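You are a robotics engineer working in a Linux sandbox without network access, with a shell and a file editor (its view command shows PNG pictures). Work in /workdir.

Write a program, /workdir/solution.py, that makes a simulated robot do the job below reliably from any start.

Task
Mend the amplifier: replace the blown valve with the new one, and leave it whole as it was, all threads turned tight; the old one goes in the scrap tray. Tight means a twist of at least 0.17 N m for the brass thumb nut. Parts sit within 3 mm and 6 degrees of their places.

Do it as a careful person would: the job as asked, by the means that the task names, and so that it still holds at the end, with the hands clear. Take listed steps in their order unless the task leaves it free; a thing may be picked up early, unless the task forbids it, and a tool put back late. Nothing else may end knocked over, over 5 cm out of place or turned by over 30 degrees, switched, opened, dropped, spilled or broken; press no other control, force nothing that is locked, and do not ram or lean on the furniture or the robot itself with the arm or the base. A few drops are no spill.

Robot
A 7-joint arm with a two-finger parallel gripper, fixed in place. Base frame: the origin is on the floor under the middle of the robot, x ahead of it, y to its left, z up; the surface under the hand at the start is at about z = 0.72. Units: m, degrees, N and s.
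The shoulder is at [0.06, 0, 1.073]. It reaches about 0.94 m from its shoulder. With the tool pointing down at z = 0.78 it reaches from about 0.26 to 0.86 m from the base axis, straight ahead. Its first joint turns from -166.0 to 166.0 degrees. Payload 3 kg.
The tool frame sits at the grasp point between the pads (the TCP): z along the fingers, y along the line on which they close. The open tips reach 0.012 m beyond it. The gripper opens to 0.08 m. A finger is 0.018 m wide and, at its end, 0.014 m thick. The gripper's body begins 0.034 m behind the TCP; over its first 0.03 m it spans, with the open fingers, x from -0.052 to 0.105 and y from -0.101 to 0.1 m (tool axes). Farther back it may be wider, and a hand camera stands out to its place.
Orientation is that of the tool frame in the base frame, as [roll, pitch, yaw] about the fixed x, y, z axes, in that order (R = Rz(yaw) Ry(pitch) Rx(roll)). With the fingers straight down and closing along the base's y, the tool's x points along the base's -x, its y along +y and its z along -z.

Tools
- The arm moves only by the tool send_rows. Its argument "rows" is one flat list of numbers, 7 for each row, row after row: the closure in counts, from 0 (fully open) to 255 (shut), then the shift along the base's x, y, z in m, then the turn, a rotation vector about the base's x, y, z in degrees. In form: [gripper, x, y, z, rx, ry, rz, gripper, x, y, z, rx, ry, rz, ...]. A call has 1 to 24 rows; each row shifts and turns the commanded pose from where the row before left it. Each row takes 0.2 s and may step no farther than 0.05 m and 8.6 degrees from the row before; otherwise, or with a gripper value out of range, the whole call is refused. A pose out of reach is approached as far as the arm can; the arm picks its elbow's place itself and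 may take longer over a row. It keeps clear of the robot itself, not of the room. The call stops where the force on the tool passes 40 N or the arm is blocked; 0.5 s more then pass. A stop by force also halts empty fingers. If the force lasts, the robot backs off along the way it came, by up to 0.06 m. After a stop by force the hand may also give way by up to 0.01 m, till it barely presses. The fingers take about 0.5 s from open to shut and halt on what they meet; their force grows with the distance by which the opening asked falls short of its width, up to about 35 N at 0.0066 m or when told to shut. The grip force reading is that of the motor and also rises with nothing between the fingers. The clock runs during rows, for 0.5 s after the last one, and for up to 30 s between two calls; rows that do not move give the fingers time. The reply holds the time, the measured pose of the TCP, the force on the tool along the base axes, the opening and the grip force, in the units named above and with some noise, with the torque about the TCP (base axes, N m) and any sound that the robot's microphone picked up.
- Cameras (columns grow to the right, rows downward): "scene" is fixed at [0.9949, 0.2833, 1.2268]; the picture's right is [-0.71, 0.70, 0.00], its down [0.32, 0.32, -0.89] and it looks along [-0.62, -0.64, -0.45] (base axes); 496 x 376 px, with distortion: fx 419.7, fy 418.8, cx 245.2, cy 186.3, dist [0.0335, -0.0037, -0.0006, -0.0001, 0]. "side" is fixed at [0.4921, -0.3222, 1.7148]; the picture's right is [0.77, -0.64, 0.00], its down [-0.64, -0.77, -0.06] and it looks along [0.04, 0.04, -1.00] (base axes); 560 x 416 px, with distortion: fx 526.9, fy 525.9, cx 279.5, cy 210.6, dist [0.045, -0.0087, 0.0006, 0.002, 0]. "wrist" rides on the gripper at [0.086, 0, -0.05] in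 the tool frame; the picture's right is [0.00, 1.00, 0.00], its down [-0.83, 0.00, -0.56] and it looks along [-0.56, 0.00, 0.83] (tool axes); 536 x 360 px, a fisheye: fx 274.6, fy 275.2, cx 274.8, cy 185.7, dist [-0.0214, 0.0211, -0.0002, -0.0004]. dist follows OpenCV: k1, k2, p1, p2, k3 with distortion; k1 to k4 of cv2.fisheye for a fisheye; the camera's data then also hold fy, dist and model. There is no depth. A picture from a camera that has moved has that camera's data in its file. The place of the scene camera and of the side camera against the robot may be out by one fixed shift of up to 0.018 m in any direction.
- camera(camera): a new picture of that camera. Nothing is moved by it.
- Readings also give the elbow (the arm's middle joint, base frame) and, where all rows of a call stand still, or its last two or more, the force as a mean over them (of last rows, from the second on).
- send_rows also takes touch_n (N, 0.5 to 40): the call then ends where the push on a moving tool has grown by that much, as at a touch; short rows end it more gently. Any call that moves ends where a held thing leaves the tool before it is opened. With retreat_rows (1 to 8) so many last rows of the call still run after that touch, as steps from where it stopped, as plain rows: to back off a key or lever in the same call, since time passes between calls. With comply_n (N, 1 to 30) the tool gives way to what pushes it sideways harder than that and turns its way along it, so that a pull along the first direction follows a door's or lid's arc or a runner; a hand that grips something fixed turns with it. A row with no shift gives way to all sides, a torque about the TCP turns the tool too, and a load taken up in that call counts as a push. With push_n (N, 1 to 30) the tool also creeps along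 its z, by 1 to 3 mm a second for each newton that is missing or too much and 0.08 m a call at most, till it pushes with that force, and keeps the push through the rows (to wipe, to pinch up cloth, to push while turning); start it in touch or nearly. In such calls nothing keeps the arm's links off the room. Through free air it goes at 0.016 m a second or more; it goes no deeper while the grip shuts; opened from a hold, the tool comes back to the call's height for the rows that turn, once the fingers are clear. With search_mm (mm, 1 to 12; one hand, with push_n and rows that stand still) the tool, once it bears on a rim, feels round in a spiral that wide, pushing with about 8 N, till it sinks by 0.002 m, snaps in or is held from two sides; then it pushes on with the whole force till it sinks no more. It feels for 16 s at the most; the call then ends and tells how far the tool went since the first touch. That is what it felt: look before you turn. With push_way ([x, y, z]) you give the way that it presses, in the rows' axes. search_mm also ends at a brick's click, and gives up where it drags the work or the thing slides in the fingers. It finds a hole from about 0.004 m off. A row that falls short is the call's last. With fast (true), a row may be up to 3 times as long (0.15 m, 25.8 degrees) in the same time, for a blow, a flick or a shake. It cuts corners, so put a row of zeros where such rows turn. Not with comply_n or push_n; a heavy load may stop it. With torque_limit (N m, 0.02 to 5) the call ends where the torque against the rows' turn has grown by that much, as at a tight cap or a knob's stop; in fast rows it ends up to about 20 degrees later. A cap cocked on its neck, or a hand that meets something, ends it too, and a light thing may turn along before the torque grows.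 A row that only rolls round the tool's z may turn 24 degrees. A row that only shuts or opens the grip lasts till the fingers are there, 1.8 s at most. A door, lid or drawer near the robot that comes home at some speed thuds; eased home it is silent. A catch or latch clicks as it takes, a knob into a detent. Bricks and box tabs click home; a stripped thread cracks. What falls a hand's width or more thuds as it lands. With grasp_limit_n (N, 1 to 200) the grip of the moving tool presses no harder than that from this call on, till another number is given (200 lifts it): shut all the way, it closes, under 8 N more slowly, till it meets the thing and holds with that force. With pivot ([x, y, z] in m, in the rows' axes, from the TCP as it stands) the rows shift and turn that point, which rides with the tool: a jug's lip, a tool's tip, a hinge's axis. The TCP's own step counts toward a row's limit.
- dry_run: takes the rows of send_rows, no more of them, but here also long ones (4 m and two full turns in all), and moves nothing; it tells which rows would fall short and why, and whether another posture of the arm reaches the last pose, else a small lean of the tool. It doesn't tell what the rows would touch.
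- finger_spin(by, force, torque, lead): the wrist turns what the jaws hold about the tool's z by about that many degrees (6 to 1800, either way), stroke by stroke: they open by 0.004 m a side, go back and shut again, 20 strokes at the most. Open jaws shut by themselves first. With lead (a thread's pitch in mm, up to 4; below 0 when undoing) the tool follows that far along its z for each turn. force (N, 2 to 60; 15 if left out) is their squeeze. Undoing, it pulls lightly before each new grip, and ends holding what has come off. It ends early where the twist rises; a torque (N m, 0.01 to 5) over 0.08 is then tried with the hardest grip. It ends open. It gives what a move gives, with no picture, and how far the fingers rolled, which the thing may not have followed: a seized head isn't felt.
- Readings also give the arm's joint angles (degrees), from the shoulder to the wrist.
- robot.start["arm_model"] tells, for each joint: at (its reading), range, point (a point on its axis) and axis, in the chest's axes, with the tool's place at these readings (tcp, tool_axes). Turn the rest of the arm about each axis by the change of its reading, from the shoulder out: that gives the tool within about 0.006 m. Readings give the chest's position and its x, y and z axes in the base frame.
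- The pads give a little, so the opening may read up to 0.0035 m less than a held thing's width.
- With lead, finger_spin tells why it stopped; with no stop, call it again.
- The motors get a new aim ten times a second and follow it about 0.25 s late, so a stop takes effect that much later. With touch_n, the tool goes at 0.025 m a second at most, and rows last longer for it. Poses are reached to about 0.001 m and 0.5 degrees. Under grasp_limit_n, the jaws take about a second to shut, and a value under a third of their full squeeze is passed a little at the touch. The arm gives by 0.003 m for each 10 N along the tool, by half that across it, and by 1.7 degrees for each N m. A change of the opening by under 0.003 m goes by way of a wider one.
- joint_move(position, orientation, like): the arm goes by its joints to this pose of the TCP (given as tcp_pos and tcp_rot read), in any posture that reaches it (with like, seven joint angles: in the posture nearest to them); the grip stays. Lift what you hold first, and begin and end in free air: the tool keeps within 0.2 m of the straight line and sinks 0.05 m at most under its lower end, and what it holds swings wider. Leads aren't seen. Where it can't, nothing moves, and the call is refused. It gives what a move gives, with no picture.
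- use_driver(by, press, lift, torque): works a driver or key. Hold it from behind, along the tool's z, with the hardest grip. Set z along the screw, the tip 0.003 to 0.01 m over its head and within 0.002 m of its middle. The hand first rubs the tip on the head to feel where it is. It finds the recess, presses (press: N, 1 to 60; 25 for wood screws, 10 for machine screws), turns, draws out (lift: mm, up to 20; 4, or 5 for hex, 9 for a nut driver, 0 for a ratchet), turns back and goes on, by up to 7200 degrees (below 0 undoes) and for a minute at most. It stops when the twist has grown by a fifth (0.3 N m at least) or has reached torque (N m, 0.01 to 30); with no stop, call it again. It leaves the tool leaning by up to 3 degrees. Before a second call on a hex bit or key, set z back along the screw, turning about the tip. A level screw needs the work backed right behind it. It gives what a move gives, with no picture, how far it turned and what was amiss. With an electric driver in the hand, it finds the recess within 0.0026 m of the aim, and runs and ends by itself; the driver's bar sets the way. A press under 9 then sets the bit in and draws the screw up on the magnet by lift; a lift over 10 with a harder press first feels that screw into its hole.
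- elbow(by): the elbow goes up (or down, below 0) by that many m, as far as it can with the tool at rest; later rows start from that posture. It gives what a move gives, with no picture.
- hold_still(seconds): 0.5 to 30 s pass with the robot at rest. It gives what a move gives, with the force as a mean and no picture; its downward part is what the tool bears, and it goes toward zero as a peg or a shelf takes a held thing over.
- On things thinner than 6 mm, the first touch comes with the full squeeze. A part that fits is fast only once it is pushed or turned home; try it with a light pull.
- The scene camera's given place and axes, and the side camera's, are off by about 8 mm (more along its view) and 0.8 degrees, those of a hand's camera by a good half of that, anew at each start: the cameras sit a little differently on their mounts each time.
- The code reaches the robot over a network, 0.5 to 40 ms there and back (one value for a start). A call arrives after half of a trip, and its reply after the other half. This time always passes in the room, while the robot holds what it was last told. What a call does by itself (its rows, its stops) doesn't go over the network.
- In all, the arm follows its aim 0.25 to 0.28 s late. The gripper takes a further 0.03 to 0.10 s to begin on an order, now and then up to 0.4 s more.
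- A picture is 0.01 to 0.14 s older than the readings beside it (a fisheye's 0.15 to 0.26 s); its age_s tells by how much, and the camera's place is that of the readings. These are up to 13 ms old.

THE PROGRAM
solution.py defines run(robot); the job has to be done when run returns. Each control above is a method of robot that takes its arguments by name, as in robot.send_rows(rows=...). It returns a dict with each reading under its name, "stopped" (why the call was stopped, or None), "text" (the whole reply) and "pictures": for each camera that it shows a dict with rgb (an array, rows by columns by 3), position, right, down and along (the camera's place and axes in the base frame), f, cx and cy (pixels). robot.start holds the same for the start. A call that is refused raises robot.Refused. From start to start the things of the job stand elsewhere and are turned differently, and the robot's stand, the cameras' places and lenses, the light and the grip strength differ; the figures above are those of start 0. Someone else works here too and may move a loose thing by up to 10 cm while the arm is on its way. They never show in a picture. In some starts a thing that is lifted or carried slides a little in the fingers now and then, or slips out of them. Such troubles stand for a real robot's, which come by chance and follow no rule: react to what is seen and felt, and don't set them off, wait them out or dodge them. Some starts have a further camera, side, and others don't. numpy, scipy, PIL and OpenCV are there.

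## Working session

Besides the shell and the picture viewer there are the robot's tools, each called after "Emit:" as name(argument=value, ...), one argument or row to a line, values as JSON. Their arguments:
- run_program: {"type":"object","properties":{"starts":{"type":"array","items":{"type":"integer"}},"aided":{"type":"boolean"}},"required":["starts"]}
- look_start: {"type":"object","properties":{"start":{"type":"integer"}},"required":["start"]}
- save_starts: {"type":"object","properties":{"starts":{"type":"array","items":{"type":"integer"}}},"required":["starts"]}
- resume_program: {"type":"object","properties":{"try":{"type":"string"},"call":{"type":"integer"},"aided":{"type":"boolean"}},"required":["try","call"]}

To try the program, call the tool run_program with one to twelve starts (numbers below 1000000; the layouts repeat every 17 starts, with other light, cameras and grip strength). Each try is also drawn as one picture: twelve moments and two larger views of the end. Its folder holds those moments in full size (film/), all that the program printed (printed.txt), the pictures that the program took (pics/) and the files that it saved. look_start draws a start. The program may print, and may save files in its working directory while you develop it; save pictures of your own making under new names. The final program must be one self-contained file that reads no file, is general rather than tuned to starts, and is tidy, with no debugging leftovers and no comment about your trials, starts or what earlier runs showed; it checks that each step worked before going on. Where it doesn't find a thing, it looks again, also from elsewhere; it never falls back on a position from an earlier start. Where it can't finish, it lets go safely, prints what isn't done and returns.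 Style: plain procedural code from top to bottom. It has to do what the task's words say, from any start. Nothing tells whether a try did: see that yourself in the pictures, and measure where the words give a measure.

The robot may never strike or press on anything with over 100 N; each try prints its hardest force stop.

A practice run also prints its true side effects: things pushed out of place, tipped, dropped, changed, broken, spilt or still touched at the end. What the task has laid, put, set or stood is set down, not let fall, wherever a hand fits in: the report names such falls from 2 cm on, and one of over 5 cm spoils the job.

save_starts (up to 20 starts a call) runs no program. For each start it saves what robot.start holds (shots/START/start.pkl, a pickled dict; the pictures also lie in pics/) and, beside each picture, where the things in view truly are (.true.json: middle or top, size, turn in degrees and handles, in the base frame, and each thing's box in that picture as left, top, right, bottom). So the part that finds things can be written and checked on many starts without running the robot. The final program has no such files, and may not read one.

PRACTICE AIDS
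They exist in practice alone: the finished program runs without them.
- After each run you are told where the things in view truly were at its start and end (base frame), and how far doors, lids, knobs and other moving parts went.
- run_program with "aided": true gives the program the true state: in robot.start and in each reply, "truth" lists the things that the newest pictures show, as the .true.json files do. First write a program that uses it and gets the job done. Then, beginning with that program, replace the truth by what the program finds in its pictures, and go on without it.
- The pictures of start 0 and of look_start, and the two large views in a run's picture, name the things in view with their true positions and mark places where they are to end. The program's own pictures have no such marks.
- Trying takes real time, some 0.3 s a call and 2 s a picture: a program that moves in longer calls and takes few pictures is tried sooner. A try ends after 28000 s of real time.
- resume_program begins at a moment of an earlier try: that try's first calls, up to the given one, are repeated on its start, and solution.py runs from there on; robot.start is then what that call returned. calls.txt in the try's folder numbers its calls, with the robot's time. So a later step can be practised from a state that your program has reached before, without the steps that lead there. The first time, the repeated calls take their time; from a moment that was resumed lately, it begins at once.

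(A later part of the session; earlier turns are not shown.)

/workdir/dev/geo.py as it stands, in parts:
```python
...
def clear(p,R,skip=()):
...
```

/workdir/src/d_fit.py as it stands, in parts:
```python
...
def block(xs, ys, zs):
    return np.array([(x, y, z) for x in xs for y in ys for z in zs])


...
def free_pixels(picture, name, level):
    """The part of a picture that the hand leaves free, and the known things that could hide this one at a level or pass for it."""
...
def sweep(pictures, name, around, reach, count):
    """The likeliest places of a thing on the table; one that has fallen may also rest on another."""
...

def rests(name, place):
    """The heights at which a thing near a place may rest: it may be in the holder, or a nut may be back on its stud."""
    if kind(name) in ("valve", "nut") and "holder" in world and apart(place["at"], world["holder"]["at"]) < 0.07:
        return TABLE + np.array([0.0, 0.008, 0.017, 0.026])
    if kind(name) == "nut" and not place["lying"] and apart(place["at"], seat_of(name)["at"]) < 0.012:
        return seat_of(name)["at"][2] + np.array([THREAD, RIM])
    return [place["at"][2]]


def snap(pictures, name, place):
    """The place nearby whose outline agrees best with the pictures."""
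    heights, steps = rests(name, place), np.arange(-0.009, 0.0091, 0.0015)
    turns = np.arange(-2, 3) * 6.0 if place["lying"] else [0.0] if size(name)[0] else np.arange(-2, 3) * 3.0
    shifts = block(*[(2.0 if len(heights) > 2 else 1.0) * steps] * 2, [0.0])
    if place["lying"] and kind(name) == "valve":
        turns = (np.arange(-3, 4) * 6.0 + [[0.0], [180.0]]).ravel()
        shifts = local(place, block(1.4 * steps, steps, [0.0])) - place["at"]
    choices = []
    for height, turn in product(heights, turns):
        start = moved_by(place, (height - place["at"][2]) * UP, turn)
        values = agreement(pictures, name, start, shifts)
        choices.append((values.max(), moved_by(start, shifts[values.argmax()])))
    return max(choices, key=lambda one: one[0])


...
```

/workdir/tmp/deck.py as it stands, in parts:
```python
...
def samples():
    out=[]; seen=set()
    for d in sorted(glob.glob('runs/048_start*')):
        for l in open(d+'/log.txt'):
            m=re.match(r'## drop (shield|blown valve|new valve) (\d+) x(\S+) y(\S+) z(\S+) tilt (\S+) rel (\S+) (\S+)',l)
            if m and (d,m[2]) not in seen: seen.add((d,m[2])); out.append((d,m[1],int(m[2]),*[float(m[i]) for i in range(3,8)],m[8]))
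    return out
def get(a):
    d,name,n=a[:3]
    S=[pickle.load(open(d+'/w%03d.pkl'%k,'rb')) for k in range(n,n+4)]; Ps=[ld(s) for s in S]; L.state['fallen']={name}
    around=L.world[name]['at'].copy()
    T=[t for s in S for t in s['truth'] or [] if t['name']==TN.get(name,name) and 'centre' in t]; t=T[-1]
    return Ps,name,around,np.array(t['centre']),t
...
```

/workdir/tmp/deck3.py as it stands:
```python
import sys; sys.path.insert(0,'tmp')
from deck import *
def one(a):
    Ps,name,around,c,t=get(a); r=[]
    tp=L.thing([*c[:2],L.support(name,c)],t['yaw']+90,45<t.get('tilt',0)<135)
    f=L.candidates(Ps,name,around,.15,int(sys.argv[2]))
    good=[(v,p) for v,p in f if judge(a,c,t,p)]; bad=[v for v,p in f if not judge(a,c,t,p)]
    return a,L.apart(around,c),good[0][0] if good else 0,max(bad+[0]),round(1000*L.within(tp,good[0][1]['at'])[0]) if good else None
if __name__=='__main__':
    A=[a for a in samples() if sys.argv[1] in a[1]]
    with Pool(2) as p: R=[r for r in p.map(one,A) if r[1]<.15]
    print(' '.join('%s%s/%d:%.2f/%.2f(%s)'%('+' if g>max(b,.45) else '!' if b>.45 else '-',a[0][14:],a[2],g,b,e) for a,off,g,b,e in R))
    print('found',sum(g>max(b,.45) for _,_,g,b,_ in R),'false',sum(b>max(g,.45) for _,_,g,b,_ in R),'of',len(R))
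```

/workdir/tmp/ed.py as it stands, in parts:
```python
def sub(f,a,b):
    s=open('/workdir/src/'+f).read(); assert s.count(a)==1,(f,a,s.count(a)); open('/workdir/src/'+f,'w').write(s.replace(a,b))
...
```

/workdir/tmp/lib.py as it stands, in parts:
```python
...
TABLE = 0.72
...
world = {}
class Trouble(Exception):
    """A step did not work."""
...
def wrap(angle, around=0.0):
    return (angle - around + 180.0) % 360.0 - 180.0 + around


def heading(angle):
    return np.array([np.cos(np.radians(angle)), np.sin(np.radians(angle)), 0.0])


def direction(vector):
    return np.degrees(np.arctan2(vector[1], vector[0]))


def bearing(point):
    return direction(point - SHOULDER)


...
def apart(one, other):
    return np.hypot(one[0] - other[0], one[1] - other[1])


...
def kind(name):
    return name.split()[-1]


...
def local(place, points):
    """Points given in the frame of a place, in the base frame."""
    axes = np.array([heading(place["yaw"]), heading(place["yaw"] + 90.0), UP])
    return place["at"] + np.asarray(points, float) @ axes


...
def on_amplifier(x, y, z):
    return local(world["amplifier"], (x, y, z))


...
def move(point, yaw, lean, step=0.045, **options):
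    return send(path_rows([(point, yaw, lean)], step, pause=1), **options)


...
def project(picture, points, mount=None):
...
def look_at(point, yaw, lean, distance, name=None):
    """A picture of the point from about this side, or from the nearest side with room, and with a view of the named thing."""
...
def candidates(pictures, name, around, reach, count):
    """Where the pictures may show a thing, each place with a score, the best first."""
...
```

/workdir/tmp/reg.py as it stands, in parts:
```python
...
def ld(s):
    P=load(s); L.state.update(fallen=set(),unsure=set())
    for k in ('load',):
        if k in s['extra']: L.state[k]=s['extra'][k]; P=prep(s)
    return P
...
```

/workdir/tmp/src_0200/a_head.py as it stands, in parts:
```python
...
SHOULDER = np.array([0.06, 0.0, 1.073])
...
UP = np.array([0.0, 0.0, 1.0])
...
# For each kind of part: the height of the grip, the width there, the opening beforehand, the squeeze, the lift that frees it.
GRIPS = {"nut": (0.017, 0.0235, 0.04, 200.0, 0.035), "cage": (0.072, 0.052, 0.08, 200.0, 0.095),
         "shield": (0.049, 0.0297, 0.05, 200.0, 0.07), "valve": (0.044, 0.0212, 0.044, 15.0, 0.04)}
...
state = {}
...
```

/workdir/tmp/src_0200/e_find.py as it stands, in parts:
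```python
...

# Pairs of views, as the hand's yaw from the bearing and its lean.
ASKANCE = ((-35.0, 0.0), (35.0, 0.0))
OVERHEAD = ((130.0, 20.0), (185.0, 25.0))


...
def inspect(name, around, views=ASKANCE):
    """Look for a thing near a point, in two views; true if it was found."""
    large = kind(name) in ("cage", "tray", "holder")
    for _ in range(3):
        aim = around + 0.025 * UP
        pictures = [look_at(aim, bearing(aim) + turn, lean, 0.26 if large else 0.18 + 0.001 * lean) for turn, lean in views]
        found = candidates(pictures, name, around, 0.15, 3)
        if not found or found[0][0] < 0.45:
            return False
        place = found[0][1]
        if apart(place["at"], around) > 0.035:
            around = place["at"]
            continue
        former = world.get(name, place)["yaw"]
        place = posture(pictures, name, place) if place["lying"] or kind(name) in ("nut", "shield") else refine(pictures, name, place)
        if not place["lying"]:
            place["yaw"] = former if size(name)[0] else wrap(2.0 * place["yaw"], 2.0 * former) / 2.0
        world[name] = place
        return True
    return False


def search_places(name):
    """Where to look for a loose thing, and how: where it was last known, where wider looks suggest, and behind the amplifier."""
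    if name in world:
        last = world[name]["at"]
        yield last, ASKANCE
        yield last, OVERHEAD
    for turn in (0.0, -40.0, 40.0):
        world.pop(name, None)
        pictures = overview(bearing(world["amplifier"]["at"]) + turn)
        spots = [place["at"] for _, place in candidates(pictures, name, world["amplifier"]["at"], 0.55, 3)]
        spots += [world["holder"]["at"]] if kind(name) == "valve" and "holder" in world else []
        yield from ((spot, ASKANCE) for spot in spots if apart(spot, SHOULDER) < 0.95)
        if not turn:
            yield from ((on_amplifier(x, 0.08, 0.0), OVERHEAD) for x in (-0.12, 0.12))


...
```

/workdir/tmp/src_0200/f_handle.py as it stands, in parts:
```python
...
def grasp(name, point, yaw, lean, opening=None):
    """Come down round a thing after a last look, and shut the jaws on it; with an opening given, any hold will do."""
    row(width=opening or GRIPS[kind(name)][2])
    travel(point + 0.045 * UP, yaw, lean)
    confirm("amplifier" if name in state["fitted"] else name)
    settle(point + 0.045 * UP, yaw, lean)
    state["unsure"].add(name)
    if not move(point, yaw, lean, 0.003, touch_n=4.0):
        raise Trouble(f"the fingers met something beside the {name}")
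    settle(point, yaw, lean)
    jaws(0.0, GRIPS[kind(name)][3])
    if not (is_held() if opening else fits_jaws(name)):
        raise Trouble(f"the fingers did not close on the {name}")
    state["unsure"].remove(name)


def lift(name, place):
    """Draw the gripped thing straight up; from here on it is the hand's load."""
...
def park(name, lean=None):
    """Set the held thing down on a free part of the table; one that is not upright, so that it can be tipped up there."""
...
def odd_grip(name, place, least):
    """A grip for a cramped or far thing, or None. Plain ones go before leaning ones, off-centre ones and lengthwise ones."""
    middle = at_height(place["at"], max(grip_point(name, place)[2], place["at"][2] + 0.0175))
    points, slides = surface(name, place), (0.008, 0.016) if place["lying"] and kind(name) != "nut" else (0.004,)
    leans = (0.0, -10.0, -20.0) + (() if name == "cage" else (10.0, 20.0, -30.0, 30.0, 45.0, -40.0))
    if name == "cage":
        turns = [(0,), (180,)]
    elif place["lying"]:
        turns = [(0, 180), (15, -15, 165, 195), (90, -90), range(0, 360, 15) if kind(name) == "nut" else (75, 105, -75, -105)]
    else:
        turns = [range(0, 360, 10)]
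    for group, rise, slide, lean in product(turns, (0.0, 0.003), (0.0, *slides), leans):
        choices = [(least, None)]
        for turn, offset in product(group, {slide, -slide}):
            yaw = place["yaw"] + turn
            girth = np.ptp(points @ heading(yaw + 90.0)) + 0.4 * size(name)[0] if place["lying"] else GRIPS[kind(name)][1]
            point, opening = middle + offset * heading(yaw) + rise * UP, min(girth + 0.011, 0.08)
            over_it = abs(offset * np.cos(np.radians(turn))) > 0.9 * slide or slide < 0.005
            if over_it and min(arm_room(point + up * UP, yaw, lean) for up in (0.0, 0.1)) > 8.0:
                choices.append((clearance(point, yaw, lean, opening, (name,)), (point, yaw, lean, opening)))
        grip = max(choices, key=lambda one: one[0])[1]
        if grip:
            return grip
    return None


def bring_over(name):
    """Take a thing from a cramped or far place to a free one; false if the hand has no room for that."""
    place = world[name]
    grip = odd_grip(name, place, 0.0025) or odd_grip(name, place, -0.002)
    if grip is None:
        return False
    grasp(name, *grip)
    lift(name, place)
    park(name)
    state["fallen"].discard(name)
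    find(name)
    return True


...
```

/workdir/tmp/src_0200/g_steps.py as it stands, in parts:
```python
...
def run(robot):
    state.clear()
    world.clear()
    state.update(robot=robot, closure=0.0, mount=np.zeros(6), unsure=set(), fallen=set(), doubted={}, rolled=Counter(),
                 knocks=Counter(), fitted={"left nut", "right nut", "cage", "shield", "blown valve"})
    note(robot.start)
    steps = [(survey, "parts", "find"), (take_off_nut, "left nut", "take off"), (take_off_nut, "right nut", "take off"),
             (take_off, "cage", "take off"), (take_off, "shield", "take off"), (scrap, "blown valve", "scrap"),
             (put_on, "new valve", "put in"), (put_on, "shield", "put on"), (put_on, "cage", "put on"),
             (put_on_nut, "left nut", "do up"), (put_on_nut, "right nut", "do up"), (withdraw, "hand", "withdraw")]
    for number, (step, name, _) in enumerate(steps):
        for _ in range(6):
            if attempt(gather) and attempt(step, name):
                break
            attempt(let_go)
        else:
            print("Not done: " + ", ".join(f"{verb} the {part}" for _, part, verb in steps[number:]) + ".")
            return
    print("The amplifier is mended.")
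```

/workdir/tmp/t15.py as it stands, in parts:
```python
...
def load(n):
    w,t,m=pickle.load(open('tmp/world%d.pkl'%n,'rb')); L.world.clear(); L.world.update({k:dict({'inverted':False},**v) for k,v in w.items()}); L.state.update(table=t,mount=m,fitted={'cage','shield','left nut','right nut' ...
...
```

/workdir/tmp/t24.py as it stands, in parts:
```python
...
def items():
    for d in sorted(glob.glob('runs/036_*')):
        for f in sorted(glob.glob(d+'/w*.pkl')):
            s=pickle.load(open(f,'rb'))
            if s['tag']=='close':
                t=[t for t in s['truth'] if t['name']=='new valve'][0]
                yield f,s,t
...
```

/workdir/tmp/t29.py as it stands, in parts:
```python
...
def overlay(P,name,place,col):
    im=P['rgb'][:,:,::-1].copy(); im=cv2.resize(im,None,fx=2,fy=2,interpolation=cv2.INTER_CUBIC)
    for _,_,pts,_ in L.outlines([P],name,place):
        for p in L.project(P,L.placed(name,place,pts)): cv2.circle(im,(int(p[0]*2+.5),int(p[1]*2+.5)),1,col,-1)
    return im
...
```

```bash
cd /workdir && paste <(grep 'tilt 90' tmp/reg_valve_old.out | sed 's/ new valve.* err/ err/' | cut -c1-60) <(grep 'tilt 90' tmp/reg_valve_new.out | sed 's/.* err/err/'| cut -c1-40) | grep -v 047_start2
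```

```text
036_start34/w013 err 1.7 yaw -88.0 L| 0.69 0.39	err 1.5 yaw -88.0 L| 0.73 0.39
036_start34/w021 err 2.4 yaw -87.0 L| 0.67 0.39	err 0.5 yaw -87.0 L| 0.73 0.39
036_start34/w029 err 2.8 yaw -87.0 L| 0.68 0.35 0.20 0.20	err 3.0 yaw -75.0 L| 0.73 0.35 0.29 0.28
036_start34/w034 err 0.9 yaw -88.0 L| 0.70 0.40	err 0.6 yaw -88.0 L| 0.77 0.40
036_start36/w013 err 2.4 yaw 85.0 L| 0.71 0.42	err 3.2 yaw -89.0 L| 0.74 0.42
036_start36/w021 err 1.6 yaw -81.0 L| 0.70 0.41	err 1.2 yaw 87.0 L| 0.76 0.41
036_start38/w015 err 3.4 yaw 89.0 L| 0.68 0.36	err 1.1 yaw 89.0 L| 0.79 0.36
036_start38/w020 err 1.3 yaw -88.0 L| 0.75 0.39	err 5.1 yaw -82.0 L| 0.76 0.39
036_start40/w013 err 2.5 yaw -89.0 L| 0.68 0.39	err 0.4 yaw -89.0 L| 0.74 0.39
036_start40/w021 err 1.5 yaw -87.0 L| 0.83 0.38	err 1.5 yaw -87.0 L| 0.83 0.38
036_start40/w029 err 1.0 yaw -90.0 L| 0.67 0.36	err 1.0 yaw -90.0 L| 0.72 0.36
036_start42/w013 err 1.3 yaw 87.0 L| 0.65 0.44	err 16.9 yaw -81.0 L| 0.71 0.44
036_start42/w021 err 0.7 yaw 86.0 L| 0.68 0.43	err 15.3 yaw -70.0 L| 0.70 0.43
036_start42/w029 err 0.8 yaw -89.0 L| 0.67 0.43	err 8.0 yaw -89.0 L| 0.68 0.43
036_start45/w013 err 1.9 yaw 85.0 L| 0.77 0.43 0.15	err 0.8 yaw -89.0 L| 0.84 0.43 0.15
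036_start45/w021 err 2.0 yaw 85.0 L| 0.78 0.43	err 0.6 yaw -89.0 L| 0.85 0.43
036_start45/w029 err 1.8 yaw 89.0 L| 0.81 0.39	err 1.8 yaw 89.0 L| 0.81 0.39
036_start46/w013 err 2.9 yaw 86.0 L| 0.65 0.33 0.28	err 9.1 yaw -88.0 L| 0.75 0.35 0.33
036_start46/w021 err 0.9 yaw -89.0 L| 0.78 0.37	err 0.9 yaw -89.0 L| 0.80 0.37
036_start46/w029 err 2.6 yaw -89.0 L| 0.72 0.34	err 0.6 yaw -89.0 L| 0.82 0.34
037_start28/w034 err 1.6 yaw 88.0 L| 0.68 0.39 0.27 0.19 0.1	err 0.6 yaw 88.0 L| 0.78 0.39 0.34 0.29 
037_start28/w036 err 132.5 yaw -50.0 L| 0.28 0.27 0.22 0.16	err 127.9 yaw -50.0 L| 0.38 0.27 0.22 0.
037_start28/w038 err 0.3 yaw 88.0 L| 0.76 0.38 0.31 0.23 0.1	err 0.3 yaw 88.0 L| 0.79 0.38 0.34 0.28 
037_start28/w040 err 1.6 yaw 88.0 L| 0.67 0.37 0.22 0.20 0.1	err 1.1 yaw 88.0 L| 0.72 0.41 0.25 0.22 
037_start28/w044 err 2.6 yaw 86.0 L| 0.59 0.40 0.28 0.21	err 11.6 yaw 86.0 L| 0.68 0.40 0.33 0.21
037_start28/w046 err 1.1 yaw -88.0 L| 0.70 0.28 0.27	err 1.1 yaw -88.0 L| 0.70 0.30 0.27
037_start32/w007 err 1.5 yaw 85.0 L| 0.61 0.36 0.32 0.30 0.1	err 1.5 yaw 85.0 L| 0.68 0.36 0.34 0.30 
037_start32/w009 err 5.2 yaw -89.0 L| 0.63 0.38 0.26	err 1.4 yaw -89.0 L| 0.66 0.40 0.36
037_start32/w034 err 3.1 yaw 75.0 L| 0.58 0.41 0.32 0.27	err 2.7 yaw 87.0 L| 0.68 0.41 0.35 0.30
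037_start32/w036 err 0.8 yaw -84.0 L| 0.59 0.34 0.22 0.20 0.	err 12.9 yaw -72.0 L| 0.64 0.37 0.33 0.2
039_start41/w007 err 1.4 yaw -88.0 L| 0.76 0.36	err 10.2 yaw -88.0 L| 0.77 0.36
039_start41/w009 err 5.7 yaw -88.0 L| 0.68 0.25 0.20 0.15 0.	err 0.7 yaw -88.0 L| 0.77 0.29 0.26 0.25
045_start32/w007 err 1.1 yaw -89.0 L| 0.59 0.32 0.31 0.25 0.	err 1.1 yaw -89.0 L| 0.65 0.34 0.33 0.32
045_start32/w009 err 4.9 yaw -89.0 L| 0.60 0.22 0.19 0.16	err 17.6 yaw 85.0 L| 0.66 0.32 0.28 0.16
045_start32/w027 err 1.8 yaw 87.0 L| 0.69 0.40 0.30 0.27	err 9.6 yaw 87.0 L| 0.73 0.40 0.33 0.30
045_start32/w029 err 0.5 yaw -90.0 L| 0.64 0.41 0.28 0.26 0.	err 8.7 yaw -90.0 L| 0.70 0.45 0.35 0.26
045_start58/w007 err 1.5 yaw -82.0 L| 0.74 0.35	err 9.5 yaw -88.0 L| 0.76 0.35
045_start58/w009 err 1.3 yaw 86.0 L| 0.65 0.19	err 13.9 yaw 86.0 L| 0.70 0.19
047_start7/w007 err 0.2 yaw -88.0 L| 0.70 0.32 0.31	err 8.2 yaw 86.0 L| 0.76 0.32 0.31
047_start7/w009 err 3.9 yaw 86.0 L| 0.69 0.19 0.15 0.13	err 16.3 yaw 86.0 L| 0.75 0.31 0.22 0.13
```

```bash
cd /workdir && cp tmp/src_0200/d_fit.py src/d_fit.py && python3 - <<'E'
import sys; sys.path.insert(0,'tmp')
from ed import *
sub('d_fit.py','''    if place["lying"] and kind(name) == "valve":
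        shifts = steps[:, None] * heading(place["yaw"] + 90.0)
''','''    if place["lying"] and kind(name) == "valve":
        shifts = steps[:, None] * heading(place["yaw"] + 90.0)
        if place["at"][2] > TABLE + 0.03:
            turns = np.arange(-3, 4) * 6.0
            turns, shifts = [*turns, *(turns + 180.0)], local(place, block(1.4 * steps, steps, [0.0])) - place["at"]
''')
E
python3 tmp/deck3.py valve 3 | tail -1
cat > tmp/t60.py <<'E'
import sys; sys.path.insert(0,'tmp')
from reg import *
rows=[]
for d in ('runs/039_start21','runs/048_start4','runs/049_start64'):
    S=[pickle.load(open(d+'/w%03d.pkl'%n,'rb')) for n in (7,8)]; Ps=[ld(s) for s in S]; name='new valve'
    print(d,{k:np.round(v['at'],3) for k,v in L.world.items() if k in('holder','new valve')})
    around=L.world[name]['at']; sw=L.sweep(Ps,name,around,.15,3); f=L.candidates(Ps,name,around,.15,3)
    print([('%.2f'%v,np.round(p['at'],3),p['lying']) for v,p in sw[:3]],[('%.2f'%v,np.round(p['at'],3),p['lying']) for v,p in f[:3]])
    ims=[]
    for P in Ps:
        x,y=L.project(P,f[0][1]['at']+[0,0,.03]); m=L.free_pixels(P,name,.72)
        g=cv2.resize((np.dstack([P['grey']*m,P['grey']*m,P['grey']*(.5+.5*m)])*255).astype(np.uint8),None,fx=2,fy=2)
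        ims+=[cv2.getRectSubPix(i,(280,240),(2.*x,2.*y)) for i in (overlay(P,name,f[0][1],(0,255,255)),g)]
    rows.append(np.hstack(ims))
cv2.imwrite('tmp/m.png',np.vstack(rows))
E
python3 tmp/t60.py
```

```text
found 39 false 5 of 47
runs/039_start21 {'holder': array([0.455, 0.522, 0.72 ]), 'new valve': array([0.486, 0.494, 0.728])}
[('0.36', array([0.516, 0.515, 0.72 ]), True), ('0.30', array([0.513, 0.497, 0.72 ]), True), ('0.28', array([0.498, 0.494, 0.72 ]), False)] [('0.48', array([0.486, 0.497, 0.728]), False), ('0.34', array([0.514, 0.513, 0.72 ]), True), ('0.22', array([0.52 , 0.49 , 0.737]), True)]
runs/048_start4 {'holder': array([0.456, 0.522, 0.72 ]), 'new valve': array([0.489, 0.494, 0.728])}
[('0.33', array([0.51 , 0.491, 0.72 ]), True), ('0.32', array([0.498, 0.491, 0.72 ]), False), ('0.31', array([0.516, 0.512, 0.72 ]), True)] [('0.48', array([0.486, 0.497, 0.728]), False), ('0.29', array([0.508, 0.51 , 0.728]), True), ('0.25', array([0.506, 0.499, 0.72 ]), True)]
runs/049_start64 {'holder': array([0.503, 0.567, 0.72 ]), 'new valve': array([0.507, 0.609, 0.728])}
[('0.66', array([0.513, 0.615, 0.72 ]), False), ('0.54', array([0.525, 0.621, 0.72 ]), True), ('0.35', array([0.513, 0.636, 0.72 ]), True)] [('0.58', array([0.507, 0.606, 0.728]), False), ('0.37', array([0.525, 0.621, 0.728]), True), ('0.30', array([0.515, 0.636, 0.72 ]), True)]
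```

View /workdir/tmp/m.png

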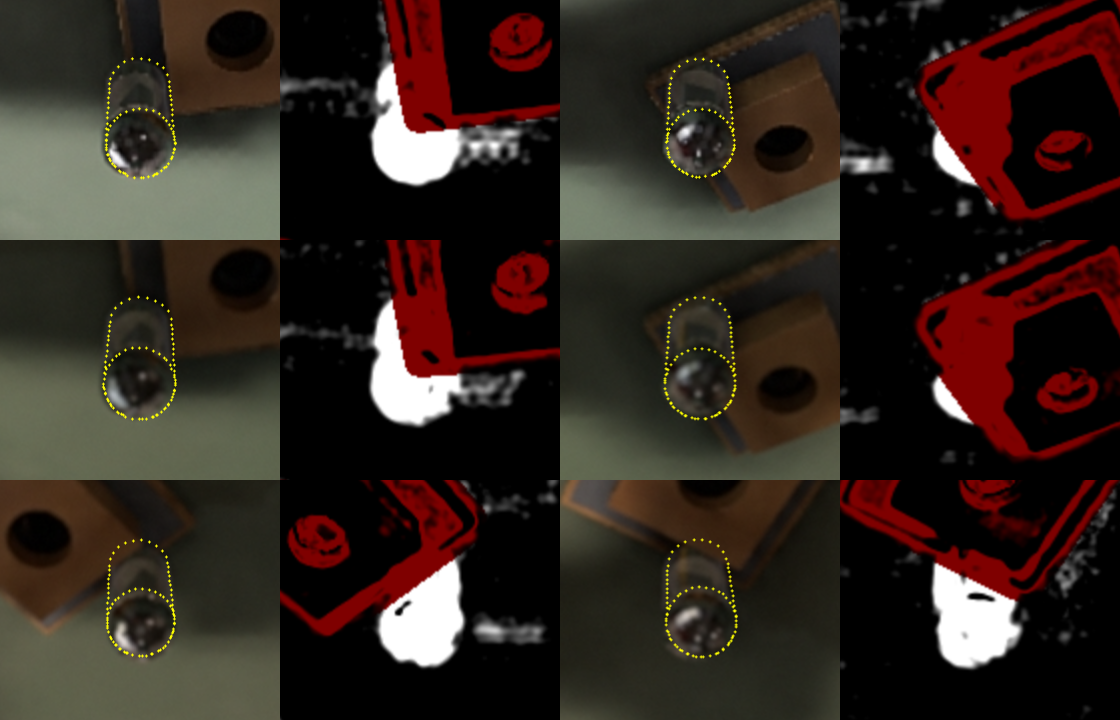

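```bash
cd /workdir && cat > tmp/deck5.py <<'E'
import sys; sys.path.insert(0,'tmp')
from deck import *
def one(a):
    Ps,name,around,c,t=get(a); out=[]
    for sel in (Ps,Ps[:2]):
        f=L.candidates(sel,name,around,.15,3)
        out.append([(round(v,2),'D' if p['at'][2]>.75 else 'T','L' if p['lying'] else 'S') for v,p in f if L.apart(p['at'],c)>.04][:1])
    return out
if __name__=='__main__':
    for k in ('blown','shield'):
        A=[a for a in samples() if k in a[1]]
        with Pool(2) as p: R=p.map(one,A)
        for i in (0,1): print(k,i,' '.join('%.2f%s%s'%x for x in sorted([r[i][0] for r in R if r[i]],reverse=True)[:12]))
E
python3 tmp/deck5.py
```

```text
blown 0 0.47TL 0.45DS 0.44DS 0.42TL 0.41TL 0.40DS 0.39TL 0.39TL 0.39DL 0.34DL 0.34DL 0.33DS
blown 1 0.61TL 0.47TL 0.45DL 0.41DL 0.40TS 0.39TS 0.37TS 0.36TS 0.36TS 0.36DL 0.35TS 0.33DL
shield 0 0.43DS 0.40DL 0.37TL 0.37DS 0.37DS 0.36DL 0.34TL 0.34TL 0.34TL 0.34TL 0.34DL 0.33DS
shield 1 0.41TL 0.39TS 0.39TL 0.37TS 0.37TL 0.37DL 0.36TS 0.35DL 0.34TS 0.34TL 0.32DS 0.31TL
```

```bash
cd /workdir && python3 - <<'E'
import sys; sys.path.insert(0,'tmp')
from ed import *
sub('e_find.py','''# Pairs of views, as the hand's yaw from the bearing and its lean.
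ASKANCE = ((-35.0, 0.0), (35.0, 0.0))
OVERHEAD = ((130.0, 20.0), (185.0, 25.0))
''','''# Sets of views, each as the hand's yaw from the bearing and its lean.
ASKANCE = ((-35.0, 0.0), (35.0, 0.0))
ALL_SIDES = ASKANCE + ((130.0, 20.0), (185.0, 25.0))
''')
sub('e_find.py','''    """Look for a thing near a point, in two views; true if it was found."""
    large = kind(name) in ("cage", "tray", "holder")
    for _ in range(3):
        aim = around + 0.025 * UP
        pictures = [look_at(aim, bearing(aim) + turn, lean, 0.26 if large else 0.18 + 0.001 * lean) for turn, lean in views]
        found = candidates(pictures, name, around, 0.15, 3)
        if not found or found[0][0] < 0.45:
''','''    """Look for a thing near a point; true if it was found. Seen from the holder's side, one beside it stands out from it."""
    large = kind(name) in ("cage", "tray", "holder")
    for _ in range(3):
        aim = around + 0.025 * UP
        side = direction(aim - world["holder"]["at"]) if by_holder(name, aim) else bearing(aim)
        pictures = [look_at(aim, side + turn, lean, 0.26 if large else 0.18 + 0.001 * lean) for turn, lean in views]
        found = candidates(pictures, name, around, 0.15, 3)
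        if not found or found[0][0] < (0.5 if name in state["fallen"] else 0.45):
''')
sub('e_find.py','''        yield last, ASKANCE
        yield last, OVERHEAD
''','''        if name not in state["fallen"]:
            yield last, ASKANCE
        yield last, ALL_SIDES
''')
sub('e_find.py','''        yield from ((spot, ASKANCE) for spot in spots if apart(spot, SHOULDER) < 0.95)
        if not turn:
            yield from ((on_amplifier(x, 0.08, 0.0), OVERHEAD) for x in (-0.12, 0.12))
''','''        for spot in spots:
            if apart(spot, SHOULDER) < 0.95:
                yield spot, ALL_SIDES if apart(spot, world["amplifier"]["at"]) < 0.2 else ASKANCE
        if not turn:
            yield from ((on_amplifier(x, 0.08, 0.0), ALL_SIDES) for x in (-0.12, 0.12))
''')
sub('d_fit.py','''def rests(name, place):
    """The heights at which a thing near a place may rest: it may be in the holder, or a nut may be back on its stud."""
    if kind(name) in ("valve", "nut") and "holder" in world and apart(place["at"], world["holder"]["at"]) < 0.07:
''','''def by_holder(name, point):
    return kind(name) in ("valve", "nut") and "holder" in world and apart(point, world["holder"]["at"]) < 0.07


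def rests(name, place):
    """The heights at which a thing near a place may rest: it may be in the holder, or a nut may be back on its stud."""
    if by_holder(name, place["at"]):
''')
sub('a_head.py','"cage": (0.072, 0.052, 0.08, 200.0, 0.095)','"cage": (0.072, 0.052, 0.08, 60.0, 0.095)')
sub('f_handle.py','''            if over_it and min(arm_room''','''            tried = any(np.linalg.norm(point - one) < 0.005 and abs(wrap(yaw - one_yaw)) < 12.0 and lean == one_lean
                        for one, one_yaw, one_lean, _ in state["tried"])
            if over_it and not tried and min(arm_room''')
sub('f_handle.py','''    grasp(name, *grip)
    lift(name, place)
    park(name)
''','''    state["tried"].append(grip)
    grasp(name, *grip)
    state["tried"].clear()
    lift(name, place)
    park(name)
''')
sub('g_steps.py','doubted={}, rolled=Counter(),\n                 knocks=Counter(),','doubted={}, tried=[],\n                 rolled=Counter(), knocks=Counter(),')
E
grep -n "OVERHEAD" -r src dev/x*.py tmp/mock*.py | cut -c1-120; sed -n '/^def run/,$p' src/g_steps.py | head -8; cat tmp/mock.py | cut -c1-220
```

```text
dev/x10.py:16:        for turn,lean in ASKANCE+OVERHEAD:
def run(robot):
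    state.clear()
    world.clear()
    state.update(robot=robot, closure=0.0, mount=np.zeros(6), unsure=set(), fallen=set(), doubted={}, tried=[],
                 rolled=Counter(), knocks=Counter(), fitted={"left nut", "right nut", "cage", "shield", "blown valve"})
    note(robot.start)
    steps = [(survey, "parts", "find"), (take_off_nut, "left nut", "take off"), (take_off_nut, "right nut", "take off"),
             (take_off, "cage", "take off"), (take_off, "shield", "take off"), (scrap, "blown valve", "scrap"),
# kinematic mock: runs the whole program with ideal mechanics and recorded perception, to catch slips in the code
import sys; sys.path.insert(0,'tmp')
from t15 import *
class Mock:
    class Refused(Exception): pass
    def __init__(s):
        s.p=np.array([.42,-.2,1.12]); s.R=L.attitude(0); s.w=.08; s.t=0; s.start=s.reply()
    def reply(s,stop=None):
        return dict(**{'joint angles':[0]*7},tcp_pos=list(s.p),tcp_rot=list(s.R.as_euler('xyz',degrees=True)),gripper_width=s.w,stopped=stop,text='heard: snap',contact_force=[0,0,0],torque=[0,0,.33],t=s.t)
    def dry_run(s,rows): assert len(rows)<=24*7; return {}
    def send_rows(s,rows,**k):
        rows=np.reshape(rows,(-1,7)); assert len(rows)<=24
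        for r in rows:
            assert np.linalg.norm(r[1:4])<=.05 and np.linalg.norm(r[4:])<=8.6,r
            s.p=s.p+r[1:4]; s.R=Rot.from_rotvec(r[4:],degrees=True)*s.R; s.t+=.2
            s.w=max(.08*(1-r[0]/255),L.GRIPS[L.kind(s.name)][1] if s.name in L.SEATS else 0)
        s.t+=.5
        return s.reply()
for d in FULL:
    if len(sys.argv)>1 and str(num(d)) not in sys.argv[1:]: continue
    L=lib(); import t15; t15.L=L; m=Mock(); m.name=''; out=[]; t0=time.time()
    def survey(_): load(num(d))
    L.survey=survey; L.take_picture=lambda:None; L.confirm=lambda n:None; L.check_amplifier=lambda:L.amplifier_view(0); L.find=lambda n:None; L.top_height=lambda n:0
    def td(depth,force=0):
        z=(L.state['tcp']+L.state['turn'].apply(L.state['foot']))[2]; n=L.state['held']
        floor=L.seat_of(n)['at'][2]+(.0065 if 'nut' in n else 0) if L.apart(L.state['tcp'],L.seat_of(n)['at'])<.01 else .72
        L.shift((floor-z)*L.UP); return True
    L.touch_down=td
    g=L.grasp
    def grasp(name,*a): m.name=name; g(name,*a)
    L.grasp=grasp; r=L.release
    def release(name,place):
        r(name,place)
        if place['at'][2]<.73: out.append('%s(%.2f,%.2f r%.2f)'%(name[:3]+'L'*place['lying'],*((place['at']-L.world['amplifier']['at'])@np.array([L.heading(L.world['amplifier']['yaw']+a) for a in (0,90)]).T),L.apart(plac
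    L.release=release
    L.run(m); print(num(d),'t%.0f cpu %.0f'%(m.t,time.time()-t0),*out)
```

```bash
cd /workdir && python3 - <<'E'
import sys; sys.path.insert(0,'tmp')
from ed import *
sub('f_handle.py','''    state["tried"].append(grip)
    grasp(name, *grip)
    state["tried"].clear()
''','''    grasp(name, *grip)
''')
sub('f_handle.py','''    state["unsure"].add(name)
    if not move(point''','''    state["unsure"].add(name)
    state["tried"].append((point, yaw, lean))
    if not move(point''')
sub('f_handle.py','''        raise Trouble(f"the fingers did not close on the {name}")
    state["unsure"].remove(name)
''','''        raise Trouble(f"the fingers did not close on the {name}")
    state["unsure"].remove(name)
    state["tried"].clear()
''')
sub('f_handle.py','for one, one_yaw, one_lean, _ in state["tried"])','for one, one_yaw, one_lean in state["tried"])')
sub('f_handle.py','''    """A grip for a cramped or far thing, or None. Plain ones go before leaning ones, off-centre ones and lengthwise ones."""''','''    """An untried grip for a cramped or far thing, or None. Plain ones go before leaning, off-centre and lengthwise ones."""''')
E
sed -i 's/ASKANCE+OVERHEAD/ALL_SIDES/; s/doubted={},/doubted={},tried=[],/' dev/x10.py; grep -n "doubted" dev/x5.py | cut -c1-200; sed -i 's/doubted={},/doubted={},tried=[],/' dev/x5.py; python3 tmp/mock.py 18 21 32 2>&1 | cut -c1-200; dev/build.sh dev/x4.py
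```

```text
5:    state.update(robot=robot,closure=0.0,mount=s['mount'],unsure=set(),fallen=set(),doubted={},rolled=Counter(),knocks=Counter(),fitted=set(s['extra']['fitted']),tint=s['extra']['tint'],t0=time.time
The amplifier is mended.
18 t506 cpu 9 lef(-0.01,-0.13 r0.48) rig(0.04,-0.19 r0.51) cag(-0.27,0.14 r0.52) shi(0.10,-0.25 r0.55) blo(0.27,-0.07 r0.77)
The amplifier is mended.
21 t492 cpu 7 lef(0.06,-0.13 r0.53) rig(0.14,-0.12 r0.52) cag(0.31,-0.03 r0.58) shi(0.06,-0.23 r0.45) blo(0.22,0.17 r0.79)
The amplifier is mended.
32 t558 cpu 7 lef(0.19,-0.11 r0.57) rig(0.17,-0.21 r0.49) cag(0.33,-0.09 r0.56) shi(0.11,-0.27 r0.46) blo(0.24,0.15 r0.82) newL(0.05,-0.17 r0.58) new(0.09,-0.15 r0.58)
```

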